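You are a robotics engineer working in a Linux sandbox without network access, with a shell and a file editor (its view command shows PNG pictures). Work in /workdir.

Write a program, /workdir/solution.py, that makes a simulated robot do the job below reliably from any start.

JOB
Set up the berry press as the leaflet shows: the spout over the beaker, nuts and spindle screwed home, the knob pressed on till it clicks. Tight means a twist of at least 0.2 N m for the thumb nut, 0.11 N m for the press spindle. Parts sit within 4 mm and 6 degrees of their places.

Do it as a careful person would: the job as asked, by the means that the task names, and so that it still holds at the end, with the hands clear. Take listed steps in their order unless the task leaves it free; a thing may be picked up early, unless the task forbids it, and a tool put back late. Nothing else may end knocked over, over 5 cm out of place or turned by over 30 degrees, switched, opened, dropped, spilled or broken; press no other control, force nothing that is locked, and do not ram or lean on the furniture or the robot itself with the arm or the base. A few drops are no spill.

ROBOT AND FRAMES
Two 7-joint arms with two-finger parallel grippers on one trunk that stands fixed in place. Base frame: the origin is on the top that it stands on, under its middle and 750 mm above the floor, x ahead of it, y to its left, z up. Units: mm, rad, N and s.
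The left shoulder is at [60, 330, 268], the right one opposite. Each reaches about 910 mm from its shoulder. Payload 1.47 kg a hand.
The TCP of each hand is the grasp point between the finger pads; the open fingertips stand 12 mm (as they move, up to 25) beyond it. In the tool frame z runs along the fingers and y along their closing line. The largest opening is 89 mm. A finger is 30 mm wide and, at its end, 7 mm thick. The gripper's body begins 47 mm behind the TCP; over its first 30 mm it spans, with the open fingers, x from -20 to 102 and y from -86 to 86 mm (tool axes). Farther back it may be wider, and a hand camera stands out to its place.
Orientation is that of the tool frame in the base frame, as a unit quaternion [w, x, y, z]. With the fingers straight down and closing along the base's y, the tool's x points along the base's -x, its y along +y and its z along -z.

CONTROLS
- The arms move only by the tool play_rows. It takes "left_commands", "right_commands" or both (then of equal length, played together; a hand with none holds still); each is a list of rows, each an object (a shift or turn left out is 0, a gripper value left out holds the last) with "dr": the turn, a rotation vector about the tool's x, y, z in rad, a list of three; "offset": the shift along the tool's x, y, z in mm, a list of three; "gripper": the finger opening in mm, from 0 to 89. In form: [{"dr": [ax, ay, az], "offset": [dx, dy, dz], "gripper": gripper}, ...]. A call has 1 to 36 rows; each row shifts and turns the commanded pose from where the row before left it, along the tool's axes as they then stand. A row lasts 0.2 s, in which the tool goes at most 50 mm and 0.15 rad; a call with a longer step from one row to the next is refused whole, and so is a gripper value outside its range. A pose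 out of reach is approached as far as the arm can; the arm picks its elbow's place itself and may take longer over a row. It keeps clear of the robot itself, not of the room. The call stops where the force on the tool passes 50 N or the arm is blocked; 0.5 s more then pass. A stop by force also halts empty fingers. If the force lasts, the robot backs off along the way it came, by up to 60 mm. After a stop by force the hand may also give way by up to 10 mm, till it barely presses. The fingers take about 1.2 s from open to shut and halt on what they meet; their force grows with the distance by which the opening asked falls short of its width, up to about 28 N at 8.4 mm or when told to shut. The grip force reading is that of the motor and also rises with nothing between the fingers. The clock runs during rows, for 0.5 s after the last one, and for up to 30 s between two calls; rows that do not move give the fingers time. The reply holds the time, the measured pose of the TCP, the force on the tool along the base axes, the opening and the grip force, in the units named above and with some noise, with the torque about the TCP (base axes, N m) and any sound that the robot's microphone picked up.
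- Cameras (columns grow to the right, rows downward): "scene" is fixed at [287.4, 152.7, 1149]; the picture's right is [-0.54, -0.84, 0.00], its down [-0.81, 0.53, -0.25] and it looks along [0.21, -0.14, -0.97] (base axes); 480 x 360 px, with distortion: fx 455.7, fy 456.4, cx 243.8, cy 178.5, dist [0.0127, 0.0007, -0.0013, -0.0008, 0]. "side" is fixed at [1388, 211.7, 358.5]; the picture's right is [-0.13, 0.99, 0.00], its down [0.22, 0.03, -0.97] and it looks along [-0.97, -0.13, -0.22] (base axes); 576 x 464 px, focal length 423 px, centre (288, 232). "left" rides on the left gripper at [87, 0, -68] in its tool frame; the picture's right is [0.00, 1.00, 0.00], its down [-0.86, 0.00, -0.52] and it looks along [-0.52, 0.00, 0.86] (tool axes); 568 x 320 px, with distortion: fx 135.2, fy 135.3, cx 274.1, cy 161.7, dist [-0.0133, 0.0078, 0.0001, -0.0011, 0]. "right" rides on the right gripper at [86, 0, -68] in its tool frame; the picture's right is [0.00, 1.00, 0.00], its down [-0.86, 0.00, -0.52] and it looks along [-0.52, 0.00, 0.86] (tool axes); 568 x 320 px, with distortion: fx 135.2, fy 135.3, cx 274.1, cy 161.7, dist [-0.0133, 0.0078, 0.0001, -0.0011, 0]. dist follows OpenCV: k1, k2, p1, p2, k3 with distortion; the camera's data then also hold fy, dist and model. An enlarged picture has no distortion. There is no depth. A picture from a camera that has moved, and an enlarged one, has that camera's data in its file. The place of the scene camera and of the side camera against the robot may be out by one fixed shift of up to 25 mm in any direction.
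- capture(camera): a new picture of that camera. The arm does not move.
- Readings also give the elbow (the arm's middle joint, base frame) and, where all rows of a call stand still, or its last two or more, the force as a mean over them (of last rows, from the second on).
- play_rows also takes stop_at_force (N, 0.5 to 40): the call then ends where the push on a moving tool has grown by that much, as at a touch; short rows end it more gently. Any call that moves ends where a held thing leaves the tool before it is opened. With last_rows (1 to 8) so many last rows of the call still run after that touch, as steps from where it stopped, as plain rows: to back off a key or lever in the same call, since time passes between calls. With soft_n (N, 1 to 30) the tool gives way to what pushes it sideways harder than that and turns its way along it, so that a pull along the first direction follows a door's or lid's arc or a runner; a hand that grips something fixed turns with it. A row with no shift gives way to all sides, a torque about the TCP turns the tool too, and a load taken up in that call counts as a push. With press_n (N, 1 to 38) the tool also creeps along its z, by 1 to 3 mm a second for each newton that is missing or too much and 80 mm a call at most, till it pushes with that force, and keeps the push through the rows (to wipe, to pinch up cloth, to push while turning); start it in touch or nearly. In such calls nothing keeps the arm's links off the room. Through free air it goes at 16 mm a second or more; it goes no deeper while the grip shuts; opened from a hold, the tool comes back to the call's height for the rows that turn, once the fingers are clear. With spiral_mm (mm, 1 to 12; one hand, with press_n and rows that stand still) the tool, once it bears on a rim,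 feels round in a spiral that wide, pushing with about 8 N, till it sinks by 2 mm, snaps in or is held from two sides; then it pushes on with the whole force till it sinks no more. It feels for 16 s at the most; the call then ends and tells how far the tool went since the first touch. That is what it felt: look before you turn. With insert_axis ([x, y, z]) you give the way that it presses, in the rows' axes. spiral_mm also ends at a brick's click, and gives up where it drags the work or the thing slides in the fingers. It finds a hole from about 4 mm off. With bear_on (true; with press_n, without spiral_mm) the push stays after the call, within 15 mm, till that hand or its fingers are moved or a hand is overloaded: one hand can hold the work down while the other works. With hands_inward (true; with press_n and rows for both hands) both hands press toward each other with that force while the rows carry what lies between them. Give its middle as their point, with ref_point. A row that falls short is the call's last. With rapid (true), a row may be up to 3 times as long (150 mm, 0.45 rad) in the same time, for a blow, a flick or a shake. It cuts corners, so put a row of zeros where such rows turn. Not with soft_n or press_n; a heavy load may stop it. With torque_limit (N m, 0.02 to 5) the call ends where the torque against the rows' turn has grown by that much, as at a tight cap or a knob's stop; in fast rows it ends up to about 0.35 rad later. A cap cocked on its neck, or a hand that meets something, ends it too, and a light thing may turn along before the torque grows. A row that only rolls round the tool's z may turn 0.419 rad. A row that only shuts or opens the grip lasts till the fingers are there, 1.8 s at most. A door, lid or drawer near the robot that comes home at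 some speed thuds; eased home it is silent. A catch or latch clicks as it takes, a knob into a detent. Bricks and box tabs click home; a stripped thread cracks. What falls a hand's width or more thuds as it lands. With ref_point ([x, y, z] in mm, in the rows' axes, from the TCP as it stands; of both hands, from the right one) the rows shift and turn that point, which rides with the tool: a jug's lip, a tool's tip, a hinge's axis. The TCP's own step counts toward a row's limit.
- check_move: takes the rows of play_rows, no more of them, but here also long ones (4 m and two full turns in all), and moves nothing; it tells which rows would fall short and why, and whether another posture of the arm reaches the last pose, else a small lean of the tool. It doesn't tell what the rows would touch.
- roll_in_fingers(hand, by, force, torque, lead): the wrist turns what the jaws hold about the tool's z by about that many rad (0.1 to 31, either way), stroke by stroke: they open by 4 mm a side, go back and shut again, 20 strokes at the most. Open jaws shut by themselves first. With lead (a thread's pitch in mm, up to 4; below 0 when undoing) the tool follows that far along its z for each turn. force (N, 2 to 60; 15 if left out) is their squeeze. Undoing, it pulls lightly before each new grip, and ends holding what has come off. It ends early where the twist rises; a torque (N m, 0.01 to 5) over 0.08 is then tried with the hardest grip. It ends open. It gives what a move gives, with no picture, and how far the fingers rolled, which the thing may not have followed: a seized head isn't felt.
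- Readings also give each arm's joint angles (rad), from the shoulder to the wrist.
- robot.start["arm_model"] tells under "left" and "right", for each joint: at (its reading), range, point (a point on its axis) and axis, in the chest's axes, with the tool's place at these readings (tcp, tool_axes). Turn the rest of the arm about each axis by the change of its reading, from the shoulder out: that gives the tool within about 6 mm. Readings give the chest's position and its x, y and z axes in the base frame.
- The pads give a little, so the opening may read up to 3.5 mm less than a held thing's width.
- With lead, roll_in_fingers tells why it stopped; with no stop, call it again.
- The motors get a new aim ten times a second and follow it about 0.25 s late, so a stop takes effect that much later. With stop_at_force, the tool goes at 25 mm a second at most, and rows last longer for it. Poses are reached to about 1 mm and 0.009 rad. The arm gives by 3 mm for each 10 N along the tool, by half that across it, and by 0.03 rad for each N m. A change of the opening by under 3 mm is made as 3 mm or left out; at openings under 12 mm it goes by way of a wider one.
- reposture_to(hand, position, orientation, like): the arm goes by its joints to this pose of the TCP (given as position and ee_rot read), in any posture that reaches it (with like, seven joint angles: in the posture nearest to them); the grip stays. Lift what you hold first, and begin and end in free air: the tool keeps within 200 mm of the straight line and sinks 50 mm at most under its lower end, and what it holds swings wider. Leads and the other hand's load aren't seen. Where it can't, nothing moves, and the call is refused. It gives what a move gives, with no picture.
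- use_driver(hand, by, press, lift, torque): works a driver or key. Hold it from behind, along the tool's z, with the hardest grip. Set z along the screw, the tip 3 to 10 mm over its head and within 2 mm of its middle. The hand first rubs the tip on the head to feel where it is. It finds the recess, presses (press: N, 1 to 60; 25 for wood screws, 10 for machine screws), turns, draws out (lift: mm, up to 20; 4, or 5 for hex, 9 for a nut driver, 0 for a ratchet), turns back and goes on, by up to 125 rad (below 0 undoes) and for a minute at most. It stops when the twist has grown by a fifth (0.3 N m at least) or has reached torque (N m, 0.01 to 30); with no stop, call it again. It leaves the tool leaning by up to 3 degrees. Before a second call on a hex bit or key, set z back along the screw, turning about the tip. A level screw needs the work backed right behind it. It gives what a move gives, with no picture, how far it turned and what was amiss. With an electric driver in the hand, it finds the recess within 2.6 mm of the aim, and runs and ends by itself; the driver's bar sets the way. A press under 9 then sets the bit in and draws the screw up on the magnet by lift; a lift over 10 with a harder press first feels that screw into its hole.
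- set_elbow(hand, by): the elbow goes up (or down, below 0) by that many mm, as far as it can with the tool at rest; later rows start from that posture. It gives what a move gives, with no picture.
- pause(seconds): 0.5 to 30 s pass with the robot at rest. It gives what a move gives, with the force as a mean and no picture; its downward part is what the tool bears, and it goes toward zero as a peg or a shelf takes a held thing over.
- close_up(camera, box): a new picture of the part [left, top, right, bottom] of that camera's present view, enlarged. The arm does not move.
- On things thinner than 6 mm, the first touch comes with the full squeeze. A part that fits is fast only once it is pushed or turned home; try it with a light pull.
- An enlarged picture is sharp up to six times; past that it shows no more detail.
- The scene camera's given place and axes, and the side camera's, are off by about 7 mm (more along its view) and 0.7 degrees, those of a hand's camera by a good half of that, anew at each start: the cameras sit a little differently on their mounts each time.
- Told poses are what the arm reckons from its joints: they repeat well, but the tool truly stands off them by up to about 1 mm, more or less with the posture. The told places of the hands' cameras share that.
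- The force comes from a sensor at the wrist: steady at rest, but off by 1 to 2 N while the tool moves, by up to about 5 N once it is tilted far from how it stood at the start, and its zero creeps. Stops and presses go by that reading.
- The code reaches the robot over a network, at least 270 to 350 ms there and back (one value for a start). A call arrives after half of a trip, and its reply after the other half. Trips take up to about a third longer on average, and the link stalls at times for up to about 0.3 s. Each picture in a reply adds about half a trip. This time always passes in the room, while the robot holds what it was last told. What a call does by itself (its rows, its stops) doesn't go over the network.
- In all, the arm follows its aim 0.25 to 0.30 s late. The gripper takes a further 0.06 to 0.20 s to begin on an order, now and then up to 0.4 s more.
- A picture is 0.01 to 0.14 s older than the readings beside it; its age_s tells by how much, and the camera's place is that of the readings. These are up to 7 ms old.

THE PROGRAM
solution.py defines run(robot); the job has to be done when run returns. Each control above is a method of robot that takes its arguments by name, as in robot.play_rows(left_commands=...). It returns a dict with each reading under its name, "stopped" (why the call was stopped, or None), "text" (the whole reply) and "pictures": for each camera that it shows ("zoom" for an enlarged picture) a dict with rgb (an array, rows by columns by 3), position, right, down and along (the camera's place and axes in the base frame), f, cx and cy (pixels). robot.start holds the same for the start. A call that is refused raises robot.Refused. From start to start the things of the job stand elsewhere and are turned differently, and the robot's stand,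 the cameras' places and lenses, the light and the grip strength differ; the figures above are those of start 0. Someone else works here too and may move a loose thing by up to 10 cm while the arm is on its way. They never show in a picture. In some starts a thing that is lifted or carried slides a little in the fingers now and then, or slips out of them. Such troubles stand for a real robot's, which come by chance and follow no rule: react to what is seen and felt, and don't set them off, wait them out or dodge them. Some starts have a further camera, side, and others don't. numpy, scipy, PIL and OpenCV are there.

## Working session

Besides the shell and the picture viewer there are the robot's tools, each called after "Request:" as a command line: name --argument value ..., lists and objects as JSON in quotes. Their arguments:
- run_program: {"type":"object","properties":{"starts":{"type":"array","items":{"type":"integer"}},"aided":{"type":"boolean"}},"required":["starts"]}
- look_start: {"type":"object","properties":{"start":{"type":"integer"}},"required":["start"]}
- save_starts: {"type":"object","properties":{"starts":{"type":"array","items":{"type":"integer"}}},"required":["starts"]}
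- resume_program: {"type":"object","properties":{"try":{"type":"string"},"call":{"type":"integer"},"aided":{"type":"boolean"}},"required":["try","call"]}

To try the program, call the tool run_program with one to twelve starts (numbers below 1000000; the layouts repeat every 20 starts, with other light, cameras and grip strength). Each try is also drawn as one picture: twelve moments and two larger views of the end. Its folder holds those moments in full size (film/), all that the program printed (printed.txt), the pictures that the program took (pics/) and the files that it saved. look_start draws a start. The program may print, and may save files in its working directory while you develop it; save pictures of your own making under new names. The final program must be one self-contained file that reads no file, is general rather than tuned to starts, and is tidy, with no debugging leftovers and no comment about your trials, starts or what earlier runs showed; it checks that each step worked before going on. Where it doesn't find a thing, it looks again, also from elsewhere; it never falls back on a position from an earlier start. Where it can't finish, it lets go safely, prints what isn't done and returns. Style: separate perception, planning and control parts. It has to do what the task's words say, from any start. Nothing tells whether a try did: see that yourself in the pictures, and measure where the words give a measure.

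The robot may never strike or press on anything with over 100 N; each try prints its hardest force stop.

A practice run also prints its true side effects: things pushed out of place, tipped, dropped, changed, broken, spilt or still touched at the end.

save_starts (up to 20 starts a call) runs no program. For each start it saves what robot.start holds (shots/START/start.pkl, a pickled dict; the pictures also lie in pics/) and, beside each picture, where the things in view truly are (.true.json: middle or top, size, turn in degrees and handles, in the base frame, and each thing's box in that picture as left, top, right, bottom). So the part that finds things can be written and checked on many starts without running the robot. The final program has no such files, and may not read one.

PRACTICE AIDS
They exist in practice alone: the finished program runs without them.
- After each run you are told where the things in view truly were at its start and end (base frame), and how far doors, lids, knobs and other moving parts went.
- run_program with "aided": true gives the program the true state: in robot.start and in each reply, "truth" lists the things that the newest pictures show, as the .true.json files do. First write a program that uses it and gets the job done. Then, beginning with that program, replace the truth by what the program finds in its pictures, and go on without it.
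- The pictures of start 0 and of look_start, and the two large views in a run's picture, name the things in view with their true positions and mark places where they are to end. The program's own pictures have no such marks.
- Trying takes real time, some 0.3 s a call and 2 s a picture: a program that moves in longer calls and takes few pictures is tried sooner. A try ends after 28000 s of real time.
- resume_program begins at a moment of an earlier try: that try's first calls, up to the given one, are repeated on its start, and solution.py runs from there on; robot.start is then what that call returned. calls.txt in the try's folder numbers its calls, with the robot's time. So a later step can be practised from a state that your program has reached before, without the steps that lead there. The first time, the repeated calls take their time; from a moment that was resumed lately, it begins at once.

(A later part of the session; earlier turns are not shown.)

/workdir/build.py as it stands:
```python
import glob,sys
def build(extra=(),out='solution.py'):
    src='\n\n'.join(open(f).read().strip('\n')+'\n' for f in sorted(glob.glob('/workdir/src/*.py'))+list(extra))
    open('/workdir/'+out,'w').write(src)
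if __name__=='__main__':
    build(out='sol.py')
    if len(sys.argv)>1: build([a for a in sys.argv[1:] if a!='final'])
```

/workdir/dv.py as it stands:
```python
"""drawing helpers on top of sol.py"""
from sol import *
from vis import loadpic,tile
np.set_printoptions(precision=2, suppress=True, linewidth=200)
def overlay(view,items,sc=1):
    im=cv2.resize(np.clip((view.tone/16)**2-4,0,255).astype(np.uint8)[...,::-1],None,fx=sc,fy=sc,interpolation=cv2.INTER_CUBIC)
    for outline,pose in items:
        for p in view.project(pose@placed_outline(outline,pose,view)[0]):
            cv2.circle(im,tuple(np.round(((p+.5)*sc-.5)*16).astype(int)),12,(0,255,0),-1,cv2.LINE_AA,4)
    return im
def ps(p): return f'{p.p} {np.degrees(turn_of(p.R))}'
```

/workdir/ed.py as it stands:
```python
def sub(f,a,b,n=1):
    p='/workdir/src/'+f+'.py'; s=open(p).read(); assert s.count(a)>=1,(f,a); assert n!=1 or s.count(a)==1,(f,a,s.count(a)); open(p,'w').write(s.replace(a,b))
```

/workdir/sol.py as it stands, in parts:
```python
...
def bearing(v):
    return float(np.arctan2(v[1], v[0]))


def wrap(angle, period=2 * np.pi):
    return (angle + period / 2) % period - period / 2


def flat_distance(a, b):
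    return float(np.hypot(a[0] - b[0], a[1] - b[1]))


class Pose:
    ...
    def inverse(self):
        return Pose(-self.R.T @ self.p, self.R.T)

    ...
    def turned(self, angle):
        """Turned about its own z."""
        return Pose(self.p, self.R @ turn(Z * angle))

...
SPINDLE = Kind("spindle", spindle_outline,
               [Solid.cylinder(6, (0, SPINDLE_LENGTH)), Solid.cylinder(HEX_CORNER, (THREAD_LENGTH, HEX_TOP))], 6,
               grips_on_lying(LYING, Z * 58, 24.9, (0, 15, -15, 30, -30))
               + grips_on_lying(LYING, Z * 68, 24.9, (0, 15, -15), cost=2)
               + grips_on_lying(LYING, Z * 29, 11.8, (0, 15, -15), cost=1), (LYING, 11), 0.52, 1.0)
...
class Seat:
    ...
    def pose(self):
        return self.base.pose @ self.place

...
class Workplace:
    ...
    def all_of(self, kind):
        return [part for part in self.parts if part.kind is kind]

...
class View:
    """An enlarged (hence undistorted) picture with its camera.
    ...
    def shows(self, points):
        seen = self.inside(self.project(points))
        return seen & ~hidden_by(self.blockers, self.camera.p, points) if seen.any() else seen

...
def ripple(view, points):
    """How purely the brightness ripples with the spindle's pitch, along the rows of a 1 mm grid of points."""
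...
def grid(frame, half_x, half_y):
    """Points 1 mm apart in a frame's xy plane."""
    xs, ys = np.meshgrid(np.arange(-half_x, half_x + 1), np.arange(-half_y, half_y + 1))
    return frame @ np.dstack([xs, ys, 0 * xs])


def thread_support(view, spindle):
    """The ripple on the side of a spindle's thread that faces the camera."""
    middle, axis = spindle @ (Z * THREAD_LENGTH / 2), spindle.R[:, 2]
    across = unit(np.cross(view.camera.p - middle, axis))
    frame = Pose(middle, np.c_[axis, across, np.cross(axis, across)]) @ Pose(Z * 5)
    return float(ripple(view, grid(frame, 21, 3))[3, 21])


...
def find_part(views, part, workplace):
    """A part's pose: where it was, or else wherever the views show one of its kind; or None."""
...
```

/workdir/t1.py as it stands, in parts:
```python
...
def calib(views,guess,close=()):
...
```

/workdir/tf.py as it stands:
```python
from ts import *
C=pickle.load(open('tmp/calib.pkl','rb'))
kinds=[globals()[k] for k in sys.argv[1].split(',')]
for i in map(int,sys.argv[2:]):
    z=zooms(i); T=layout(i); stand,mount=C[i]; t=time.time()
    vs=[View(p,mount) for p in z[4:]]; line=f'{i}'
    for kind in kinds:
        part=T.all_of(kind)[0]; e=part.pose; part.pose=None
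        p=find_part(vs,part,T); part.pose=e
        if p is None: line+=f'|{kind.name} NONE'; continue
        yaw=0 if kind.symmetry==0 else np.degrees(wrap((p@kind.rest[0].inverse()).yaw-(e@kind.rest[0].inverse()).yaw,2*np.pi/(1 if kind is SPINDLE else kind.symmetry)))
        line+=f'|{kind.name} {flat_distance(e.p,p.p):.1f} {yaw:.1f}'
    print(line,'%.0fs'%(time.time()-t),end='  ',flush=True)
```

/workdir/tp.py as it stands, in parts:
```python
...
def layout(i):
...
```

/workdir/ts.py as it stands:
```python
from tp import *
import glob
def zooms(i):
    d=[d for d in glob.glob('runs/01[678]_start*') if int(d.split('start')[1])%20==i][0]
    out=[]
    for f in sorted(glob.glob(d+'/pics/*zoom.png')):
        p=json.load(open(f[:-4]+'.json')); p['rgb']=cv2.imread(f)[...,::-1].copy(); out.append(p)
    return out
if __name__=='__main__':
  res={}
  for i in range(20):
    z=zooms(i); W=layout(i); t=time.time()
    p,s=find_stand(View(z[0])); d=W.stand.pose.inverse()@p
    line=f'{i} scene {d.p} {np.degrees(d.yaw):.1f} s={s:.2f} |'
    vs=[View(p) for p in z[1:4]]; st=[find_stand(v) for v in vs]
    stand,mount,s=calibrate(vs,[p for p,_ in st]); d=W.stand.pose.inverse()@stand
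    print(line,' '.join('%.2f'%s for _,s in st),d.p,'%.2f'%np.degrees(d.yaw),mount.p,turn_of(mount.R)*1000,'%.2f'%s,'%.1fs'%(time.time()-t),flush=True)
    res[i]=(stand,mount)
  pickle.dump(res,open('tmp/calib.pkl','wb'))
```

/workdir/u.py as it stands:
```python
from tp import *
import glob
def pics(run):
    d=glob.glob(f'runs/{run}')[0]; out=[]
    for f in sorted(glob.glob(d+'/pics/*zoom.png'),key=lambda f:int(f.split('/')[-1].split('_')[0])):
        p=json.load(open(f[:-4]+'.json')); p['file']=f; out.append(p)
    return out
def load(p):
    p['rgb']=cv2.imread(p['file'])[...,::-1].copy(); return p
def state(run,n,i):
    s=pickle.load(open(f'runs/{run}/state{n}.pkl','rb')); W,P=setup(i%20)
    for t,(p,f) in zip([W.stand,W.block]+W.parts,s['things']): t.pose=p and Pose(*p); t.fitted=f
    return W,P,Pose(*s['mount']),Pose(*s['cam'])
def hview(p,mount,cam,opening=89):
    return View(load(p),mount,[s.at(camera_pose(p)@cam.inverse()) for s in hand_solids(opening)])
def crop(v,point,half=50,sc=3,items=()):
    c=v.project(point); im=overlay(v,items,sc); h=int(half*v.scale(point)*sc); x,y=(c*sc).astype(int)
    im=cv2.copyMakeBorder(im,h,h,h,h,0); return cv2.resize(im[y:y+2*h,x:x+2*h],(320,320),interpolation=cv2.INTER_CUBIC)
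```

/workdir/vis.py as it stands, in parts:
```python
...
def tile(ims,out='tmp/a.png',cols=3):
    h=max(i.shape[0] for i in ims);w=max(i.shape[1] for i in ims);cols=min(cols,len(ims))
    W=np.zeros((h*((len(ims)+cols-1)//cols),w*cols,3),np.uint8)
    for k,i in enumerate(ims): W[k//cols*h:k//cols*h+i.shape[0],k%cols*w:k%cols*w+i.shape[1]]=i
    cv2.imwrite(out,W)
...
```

```bash
cd /workdir && cat tp.py vis.py mont.py; ls runs | tr '\n' ' '; time python3 build.py && time python3 tf.py SPINDLE 10 13 19
```

```text
from dv import *
import pickle,json,time,sys
NAMES={'juice beaker':BEAKER,'juice pan':PAN,'currant basket':BASKET,'pressing plate':PLATE,'cross beam':BEAM,'thumb nut':NUT,'press spindle':SPINDLE,'star knob':KNOB}
def true_pose(t):
    k=NAMES[t['name']]; c=np.array(t['centre'])*[1,1,0]+Z*12; y=np.radians(t['yaw'])
    if k is SPINDLE: return Pose.upright(c,y-np.pi/2)@LYING
    if k is PAN: return Pose.upright(c-15*heading(y-np.pi/2),y)
    return Pose.upright(c,y)
def layout(i):
    T={}
    for c in ('scene','left','right','side'):
        for k in json.load(open(f'shots/{i%20}/pics/000_{c}.true.json'))['things']:
            if k['name'] in NAMES: T[(k['name'],tuple(k['centre']))]=k
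    W=Workplace(); W.stand.pose=Pose.upright(vec(396.3,70.7,0)+(vec(35,35,0) if i%20==8 else 0),np.pi/4); W.block.pose=W.stand.pose@Pose(BLOCK_PLACE)
    for t in T.values():
        [p for p in W.all_of(NAMES[t['name']]) if p.pose is None][0].pose=true_pose(t)
    return W
def setup(i):
    s=pickle.load(open(f'shots/{i}/start.pkl','rb')); W=layout(i)
    chest=Pose(s['chest position'],np.array(s['chest axes']).T)
    A=Arm(s['arm_model']['left'],chest); B=Arm(s['arm_model']['right'],chest)
    q=B.posture(Pose(B.shoulder+520*heading(PARKING),looking_down(PARKING)).at_height(450))
    W.robot_solids=[Solid.cylinder(r,(z-r,z+r),x,y) for x,y,z,r in B.spheres(q)[:5]]+[Solid.cylinder(63,(0,320),60,-330),Solid.cylinder(35,(0,1200),25,0),Solid.cylinder(60,(0,120),25,0)]
    return W,Planner(A,W)
def plan_all(W,P,show=5):
    out=[]
    for n,(part,seat) in enumerate(leaflet_steps(W)):
      for k in range(4):
        r=P.next_transfer(part,seat)
        if r is None: out.append(f'{part.kind.name[-4:]} NONE'); part.pose=seat.pose; break
        stop=r.seat is not seat and r.seat is not seat.via
        if stop or r.grip.cost+r.pick.cost+r.place.cost>show: out.append(f'{part.kind.name[-4:]} {"STOP" if stop else ""} w{r.grip.width:.0f}/{r.grip.opening:.0f} lean {np.degrees(np.arccos(-r.pick.pose.R[2,2])):.0f} {r.grip.cost:.1f}+{r.pick.cost:.1f}+{r.place.cost:.1f}')
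        part.pose=r.place.pose@r.grip.pose.inverse()
        if r.seat is seat: break
      else: out.append('LOOP')
      if seat.thread: part.pose=part.pose.shifted(-Z*seat.thread.travel)
    return out
if __name__=='__main__':
  for i in map(int,sys.argv[1:]):
    W,P=setup(i); t=time.time()
    print(i,' | '.join(plan_all(W,P)),'%.1fs'%(time.time()-t),flush=True)
"""Offline measuring tools."""
import numpy as np, cv2, json, glob
from scipy.spatial.transform import Rotation as Rot
np.set_printoptions(precision=2, suppress=True, linewidth=200)
Z=np.array([0,0,1.])
def loadpic(run,n):
    d=sorted(glob.glob(f'runs/{run}*'))[0]
    f=glob.glob(f'{d}/pics/{n:03d}_*.png')[0]
    p=json.load(open(f[:-4]+'.json')); p['rgb']=cv2.imread(f)[...,::-1].copy(); return p
class V:
    def __init__(s,p,mount=np.zeros(6)):
        s.p=p; s.o0=np.array(p['position'],float); A=np.array([p['right'],p['down'],p['along']],float).T
        u,_,vt=np.linalg.svd(A); s.A0=u@vt; s.f=p['f'];s.c=np.array([p['cx'],p['cy']]); s.set(mount)
        s.img=cv2.GaussianBlur(np.sqrt(p['rgb'].astype(np.float32)+4)*16,(0,0),0.8)
    def set(s,m):
        s.o=s.o0+s.A0@m[:3]; s.A=s.A0@Rot.from_rotvec(np.array(m[3:6])/1000).as_matrix()
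    def proj(s,P):
        x=(P-s.o)@s.A; return x[...,:2]/x[...,2:]*s.f+s.c
    def hit(s,px,z):
        d=s.A@np.r_[(np.array(px)-s.c)/s.f,1]; return s.o+d*(z-s.o[2])/d[2]
def circ(c,r,n=60,a0=0,a1=2*np.pi):
    a=a0+(np.arange(n)+.5)/n*(a1-a0); e=np.c_[np.cos(a),np.sin(a),0*a]
    return np.array(c)+r*e, np.c_[-e[:,1],e[:,0],0*a]
def line(a,b,n=12):
    a=np.array(a,float);b=np.array(b,float); t=(np.arange(n)[:,None]+.5)/n
    return a+t*(b-a), np.tile((b-a)/np.linalg.norm(b-a),(n,1))
def sides(a,b,r,eye,n=12):
    a=np.array(a,float);b=np.array(b,float);ax=(b-a)/np.linalg.norm(b-a); w=eye-a; w-=ax*(w@ax); d=np.linalg.norm(w); w/=d; s=np.cross(ax,w)
    k=r/d; return cat([line(a+o,b+o,n) for o in (r*(k*w+sg*np.sqrt(1-k*k)*s) for sg in(-1,1))])
def arc(c,r,eye,near=True,n=30,half=1.2):
    a=np.arctan2(eye[1]-c[1],eye[0]-c[0])+(0 if near else np.pi); return circ(c,r,n,a-half,a+half)
def cat(L): return np.vstack([l[0] for l in L]),np.vstack([l[1] for l in L])
def edges(v,P,T,w):
    p=v.proj(P); t=v.proj(P+.05*T)-p; t/=np.linalg.norm(t,axis=1)[:,None]+1e-9; n=np.c_[t[:,1],-t[:,0]]
    s=np.arange(-w-.5,w+.6,.5); acc=0
    for k in(-1.5,0,1.5):
        q=(p[:,None]+s[None,:,None]*n[:,None]+k*t[:,None]).astype(np.float32)
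        acc=acc+cv2.remap(v.img,q[...,0],q[...,1],cv2.INTER_LINEAR,borderMode=cv2.BORDER_REPLICATE)/3
    g=np.linalg.norm(acc[:,2:]-acc[:,:-2],axis=2); s=s[1:-1]
    pk=np.zeros_like(g,bool); pk[:,1:-1]=(g[:,1:-1]>=g[:,2:])&(g[:,1:-1]>g[:,:-2])
    sc=pk*np.sqrt(g)*np.exp(-.5*(s/w*1.5)**2); i=np.clip(sc.argmax(1),1,len(s)-2); r=np.arange(len(p))
    a,b,c=g[r,i-1],g[r,i],g[r,i+1]; d=s[i]+.25*(a-c)/np.minimum(a-2*b+c,-1e-6)
    H,W=v.img.shape[:2]; ok=(sc.max(1)>0)&(b>2)&(p[:,0]>3)&(p[:,1]>3)&(p[:,0]<W-4)&(p[:,1]<H-4)
    d=np.where(ok,d,0)
    return p+d[:,None]*n,n,ok*b/(b+4)
def fit(views,model,par,free,ws=(10,6,4,3,2,2),verbose=True):
    """model(par,view,k)->(P,T); par dict; mount keys m0..m5"""
    par=dict(par)
    def prep(par):
        m=np.array([par.get(f'm{i}',0) for i in range(6)],float)
        for v in views: v.set(m)
    for w in ws:
        prep(par); E=[edges(v,*model(par,v,k),w) for k,v in enumerate(views)]
        wt=np.concatenate([e[2] for e in E])
        def res(par):
            prep(par); return np.concatenate([((v.proj(model(par,v,k)[0])-E[k][0])*E[k][1]).sum(1) for k,v in enumerate(views)])
        r0=res(par); J=np.array([(res({**par,k:par.get(k,0)+.01})-r0)/.01 for k in free]).T; d=np.zeros(len(free))
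        for it in range(6):
            r=r0+J@d; W=wt/(1+(r/(w/4))**2)**2
            H=J.T@(J*W[:,None])+np.eye(len(free))*.05; d=-np.linalg.solve(H,J.T@(W*r0))
        for k,x in zip(free,d): par[k]=par.get(k,0)+x
    prep(par)
    if verbose: print({k:round(float(par[k]),2) for k in free},'rms',np.sqrt((W*r*r).sum()/W.sum()),'inl',(np.abs(r[wt>0])<1).mean())
    return par
def draw(views,model,par,out='tmp/a.png',cols=3,sc=1):
    ims=[]
    for k,v in enumerate(views):
        im=cv2.resize(v.p['rgb'][...,::-1],None,fx=sc,fy=sc,interpolation=cv2.INTER_CUBIC)
        for p in v.proj(model(par,v,k)[0]):
            if np.abs(p).max()<5000: cv2.circle(im,tuple(np.round(((p+.5)*sc-.5)*16).astype(int)),12,(0,255,0),-1,cv2.LINE_AA,4)
        ims.append(im)
    tile(ims,out,cols)
def tile(ims,out='tmp/a.png',cols=3):
    h=max(i.shape[0] for i in ims);w=max(i.shape[1] for i in ims);cols=min(cols,len(ims))
    W=np.zeros((h*((len(ims)+cols-1)//cols),w*cols,3),np.uint8)
    for k,i in enumerate(ims): W[k//cols*h:k//cols*h+i.shape[0],k%cols*w:k%cols*w+i.shape[1]]=i
    cv2.imwrite(out,W)
def tri(obs):
    A=0;b=0
    for v,px in obs:
        d=v.A@np.r_[(np.array(px)-v.c)/v.f,1]; d/=np.linalg.norm(d); M=np.eye(3)-np.outer(d,d); A=A+M; b=b+M@v.o
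    return np.linalg.solve(A,b)
import sys,glob
from PIL import Image, ImageDraw
def mont(files,out='tmp/a.png',cols=3,scale=1):
    ims=[Image.open(f).convert('RGB') for f in files]
    ims=[i.resize((int(i.width*scale),int(i.height*scale)),Image.LANCZOS) if scale!=1 else i for i in ims]
    w=max(i.width for i in ims)+2;h=max(i.height for i in ims)+2
    W=Image.new('RGB',(w*min(cols,len(ims)),h*((len(ims)+cols-1)//cols)))
    d=ImageDraw.Draw(W)
    for k,(i,f) in enumerate(zip(ims,files)):
        W.paste(i,((k%cols)*w,(k//cols)*h)); d.text(((k%cols)*w+3,(k//cols)*h+3),f.split('/')[-1],fill=(0,255,0))
    W.save(out)
if __name__=='__main__':
    run=sys.argv[1]; a=int(sys.argv[2]); b=int(sys.argv[3]); cols=int(sys.argv[4]) if len(sys.argv)>4 else 3
    out=sys.argv[5] if len(sys.argv)>5 else 'tmp/a.png'
    d=sorted(glob.glob(f'runs/{run}*'))[0]
    fs=[f for f in sorted(glob.glob(d+'/pics/*.png')) if a<=int(f.split('/')[-1].split('_')[0])<=b]
    mont(fs,out,cols)
002_start0 003_start0 004_start0 005_start0 006_start0 007_start0 008_start0 009_start0 010_start0 011_start0 012_start0 013_start0 014_start0 015_start0 016_start1 016_start5 017_start20 017_start22 017_start23 017_start24 017_start26 017_start27 017_start28 017_start29 017_start30 018_start31 018_start32 018_start33 018_start34 018_start35 018_start36 018_start37 018_start38 018_start39 019_start0 020_start0 021_start1 021_start12 022_start43 022_start44 022_start47 022_start48 022_start49 022_start50 023_start49 024_start49 025_start47 10|spindle 50.8 -177.6 9s  13|spindle 8.9 -4.8 12s  19|spindle 3.7 -3.3 14s  
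real	0m0.042s
user	0m0.030s
sys	0m0.008s

real	0m36.450s
user	0m36.728s
sys	0m0.885s
```

```bash
cd /workdir && cat dv.py && cat > t8.py <<'E'
from ts import *
import sol
from u import crop
C=pickle.load(open('tmp/calib.pkl','rb'))
ims=[]
for i in map(int,sys.argv[1:]):
    z=zooms(i); T=layout(i); stand,mount=C[i]
    vs=[View(p,mount) for p in z[4:]]
    part=T.all_of(SPINDLE)[0]; e=part.pose; part.pose=None
    old=sol.locate_part; log=[]
    def lp(views,kind,pose):
        p,s=old(views,kind,pose); log.append((pose,p,s,views)); return p,s
    sol.locate_part=lp; sol.find_part(vs,part,T); sol.locate_part=old
    print(i,'local',(T.stand.pose.inverse()@e@(Z*38)))
    for a,p,s,views in log:
        f=lambda q:'%.1f %.1f z%.1f'%(flat_distance(q@(Z*38),e@(Z*38)),np.degrees(wrap(bearing(q.R[:,2])-bearing(e.R[:,2]))),q.p[2])
        print('  ',f(a),'->',f(p),'%.2f'%s,'%.2f'%max(thread_support(v,p) for v in views))
    p,s=old(views,SPINDLE,e); print('   true ->',f(p),'%.2f'%s)
    for v in views:
        if v.shows((e@(Z*38))[None])[0]: ims.append(crop(v,e@(Z*38),60,3,[]))
from vis import tile
tile(ims,'tmp/a.png',4)
E
python3 t8.py 10 13 19
```

```text
"""drawing helpers on top of sol.py"""
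from sol import *
from vis import loadpic,tile
np.set_printoptions(precision=2, suppress=True, linewidth=200)
def overlay(view,items,sc=1):
    im=cv2.resize(np.clip((view.tone/16)**2-4,0,255).astype(np.uint8)[...,::-1],None,fx=sc,fy=sc,interpolation=cv2.INTER_CUBIC)
    for outline,pose in items:
        for p in view.project(pose@placed_outline(outline,pose,view)[0]):
            cv2.circle(im,tuple(np.round(((p+.5)*sc-.5)*16).astype(int)),12,(0,255,0),-1,cv2.LINE_AA,4)
    return im
def ps(p): return f'{p.p} {np.degrees(turn_of(p.R))}'
10 local [ 239.38 -178.06   21.61]
   26.6 -179.9 z18.0 -> 26.6 -179.8 z18.0 0.65 0.52
   1.8 -0.2 z18.0 -> 1.5 -2.7 z18.1 0.68 0.36
   26.6 -180.0 z18.0 -> 26.6 -179.9 z18.0 0.65 0.52
   2.1 2.5 z18.0 -> 1.6 -2.7 z18.1 0.67 0.35
   26.6 179.9 z18.0 -> 26.6 -179.9 z18.0 0.65 0.52
   2.2 2.6 z18.0 -> 1.6 -2.7 z18.1 0.67 0.35
   8.2 -7.9 z18.0 -> 5.0 -1.1 z17.7 0.62 0.63
   25.0 176.7 z18.0 -> 26.1 -177.6 z18.0 0.71 0.67
   true -> 1.6 -2.7 z18.1 0.67
13 local [196.91  10.73  21.61]
   1.3 0.5 z18.0 -> 1.0 -2.0 z17.9 0.65 0.15
   26.9 -174.6 z18.0 -> 24.9 178.8 z18.0 0.27 0.11
   1.3 0.5 z18.0 -> 1.2 -2.5 z18.0 0.63 0.14
   27.0 -174.8 z18.0 -> 24.9 178.9 z18.0 0.27 0.11
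   8.9 0.8 z18.0 -> 5.8 -4.8 z17.9 0.65 0.47
   25.7 -174.8 z18.0 -> 27.9 -179.9 z17.9 0.28 0.14
   1.3 0.5 z18.0 -> 1.3 -2.7 z18.0 0.64 0.14
   27.0 -174.6 z18.0 -> 24.1 179.7 z17.9 0.24 0.08
   8.9 0.9 z18.0 -> 5.8 -4.8 z17.9 0.65 0.47
   33.2 -180.0 z18.0 -> 27.7 -174.4 z18.1 0.45 0.51
   true -> 1.0 -1.9 z17.8 0.68
19 local [ 227.25 -115.73   21.61]
   0.7 1.2 z18.0 -> 1.5 -3.3 z17.7 0.98 0.70
   27.6 174.2 z18.0 -> 28.1 177.7 z18.0 0.58 0.59
   0.6 1.2 z18.0 -> 1.5 -3.3 z17.7 0.98 0.70
   28.5 -179.8 z18.0 -> 28.1 177.7 z17.9 0.58 0.59
   2.4 -1.8 z18.0 -> 1.5 -3.3 z17.7 0.98 0.70
   23.1 177.5 z18.0 -> 28.2 177.7 z18.0 0.58 0.59
   0.6 1.2 z18.0 -> 1.5 -3.3 z17.7 0.98 0.70
   27.8 -179.2 z18.0 -> 28.1 177.7 z18.0 0.58 0.59
   2.4 -1.8 z18.0 -> 1.5 -3.3 z17.7 0.98 0.70
   23.1 177.5 z18.0 -> 28.1 177.7 z18.0 0.58 0.59
   true -> 1.5 -3.3 z17.7 0.98
```

View /workdir/tmp/a.png

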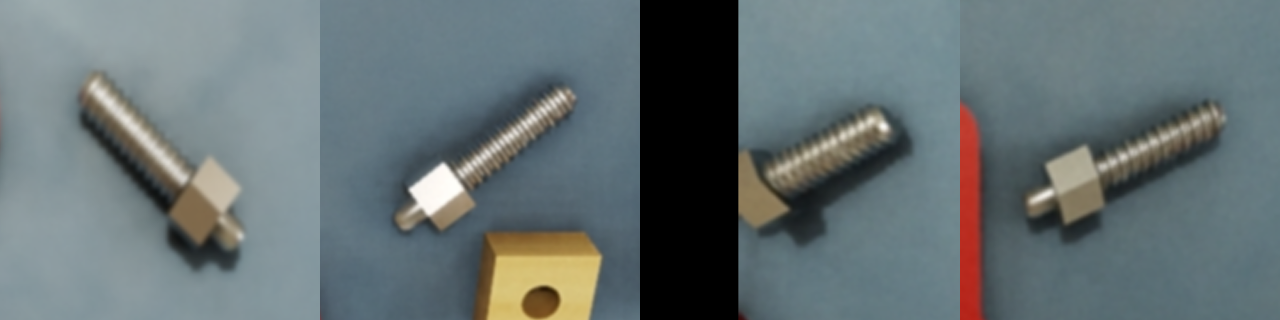

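```bash
cd /workdir && python3 - <<'E'
from ed import sub
sub('25_find','''    """The ripple on the side of a spindle's thread that faces the camera."""''','''    """The purest ripple on about that side of a spindle's thread that faces the camera."""''')
sub('25_find','''    return float(ripple(view, grid(frame, 21, 3))[3, 21])''','''    return max(float(ripple(view, grid(frame.turned(spin), 21, 5))[:, 21].max()) for spin in (-0.12, -0.06, 0, 0.06, 0.12))''')
sub('25_find','''score += 0.5 * max(thread_support(view, pose) for view in views)''','''score += min(0.5 * max(thread_support(view, pose) for view in views), 0.2)''')
E
python3 build.py; (python3 t8.py 10 13 | cut -c1-80; python3 tf.py SPINDLE 0 1 2 3 4 5 6 7 8 9 > tmp/o1 & python3 tf.py SPINDLE 10 11 12 13 14 15 16 17 18 19 > tmp/o2; wait; cat tmp/o1 tmp/o2)
```

```text
10 local [ 239.38 -178.06   21.61]
   26.6 -179.9 z18.0 -> 26.6 -179.8 z18.0 0.59 0.71
   1.8 -0.2 z18.0 -> 1.5 -2.7 z18.1 0.70 0.67
   26.6 -180.0 z18.0 -> 26.6 -179.9 z18.0 0.59 0.71
   2.1 2.5 z18.0 -> 1.6 -2.7 z18.1 0.70 0.68
   26.6 179.9 z18.0 -> 26.6 -179.9 z18.0 0.59 0.71
   2.2 2.6 z18.0 -> 1.6 -2.7 z18.1 0.70 0.67
   8.2 -7.9 z18.0 -> 5.0 -1.1 z17.7 0.51 0.72
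   25.0 176.7 z18.0 -> 26.1 -177.6 z18.0 0.58 0.69
   true -> 1.6 -2.7 z18.1 0.70
13 local [196.91  10.73  21.61]
   1.3 0.5 z18.0 -> 1.0 -2.0 z17.9 0.78 0.49
   26.9 -174.6 z18.0 -> 24.9 178.8 z18.0 0.42 0.46
   1.3 0.5 z18.0 -> 1.2 -2.5 z18.0 0.77 0.43
   27.0 -174.8 z18.0 -> 24.9 178.9 z18.0 0.42 0.46
   8.9 0.8 z18.0 -> 5.8 -4.8 z17.9 0.62 0.55
   25.7 -174.8 z18.0 -> 27.9 -179.9 z17.9 0.41 0.57
   1.3 0.5 z18.0 -> 1.3 -2.7 z18.0 0.76 0.45
   27.0 -174.6 z18.0 -> 24.1 179.7 z17.9 0.40 0.40
   8.9 0.9 z18.0 -> 5.8 -4.8 z17.9 0.62 0.56
   33.2 -180.0 z18.0 -> 27.7 -174.4 z18.1 0.39 0.51
   true -> 1.0 -1.9 z17.8 0.78
0|spindle 1.5 -0.4 14s  1|spindle 2.2 1.1 12s  2|spindle 1.5 0.8 12s  3|spindle 1.2 1.2 12s  4|spindle 1.2 -0.4 14s  5|spindle 0.7 -0.3 13s  6|spindle 2.0 2.0 13s  7|spindle 0.7 -0.0 15s  8|spindle 2.6 -2.1 15s  9|spindle 2.2 -0.7 13s  10|spindle 2.4 -2.7 13s  11|spindle 1.5 0.4 11s  12|spindle 0.8 -0.6 12s  13|spindle 1.8 -2.0 10s  14|spindle 2.8 3.2 13s  15|spindle 0.7 -0.1 12s  16|spindle 1.1 -0.3 13s  17|spindle 0.2 0.6 11s  18|spindle 1.7 -1.1 13s  19|spindle 3.7 -3.3 15s  
```

```bash
cd /workdir && (python3 tp.py 0 1 2 3 4 5 6 7 8 9 > tmp/o1 & python3 tp.py 10 11 12 13 14 15 16 17 18 19 > tmp/o2; wait; cat tmp/o1 tmp/o2)
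```

```text
0 ndle  w25/32 lean 18 1.0+3.0+2.4 7.5s
1  nut STOP w27/42 lean 15 1.2+5.7+0.0 | ndle STOP w12/19 lean 15 3.2+3.9+0.0 12.6s
2  5.7s
3 ndle STOP w12/24 lean 0 1.0+1.6+0.1 6.7s
4  4.3s
5 ndle STOP w25/37 lean 15 1.2+1.5+0.1 8.3s
6  8.0s
7  7.5s
8 ndle STOP w12/24 lean 0 1.0+2.1+0.4 10.4s
9  6.0s
10  6.8s
11 beam  w26/41 lean 30 5.5+1.6+0.5 9.0s
12 ndle STOP w12/24 lean 15 2.2+4.6+0.0 8.4s
13 ndle  w25/37 lean 25 0.6+4.3+1.7 4.6s
14 ndle STOP w25/37 lean 0 0.0+1.0+0.2 8.8s
15 ndle STOP w12/24 lean 15 2.2+4.9+0.1 9.8s
16 ndle  w25/37 lean 25 0.6+4.3+1.7 6.3s
17 ndle STOP w12/24 lean 15 2.2+6.1+0.0 6.7s
18 ndle STOP w25/37 lean 0 0.0+2.4+0.2 6.9s
19  5.0s
```

```bash
cd /workdir && python3 build.py x_dbg.py && python3 -c "import solution"
```

```text
(no output)
```

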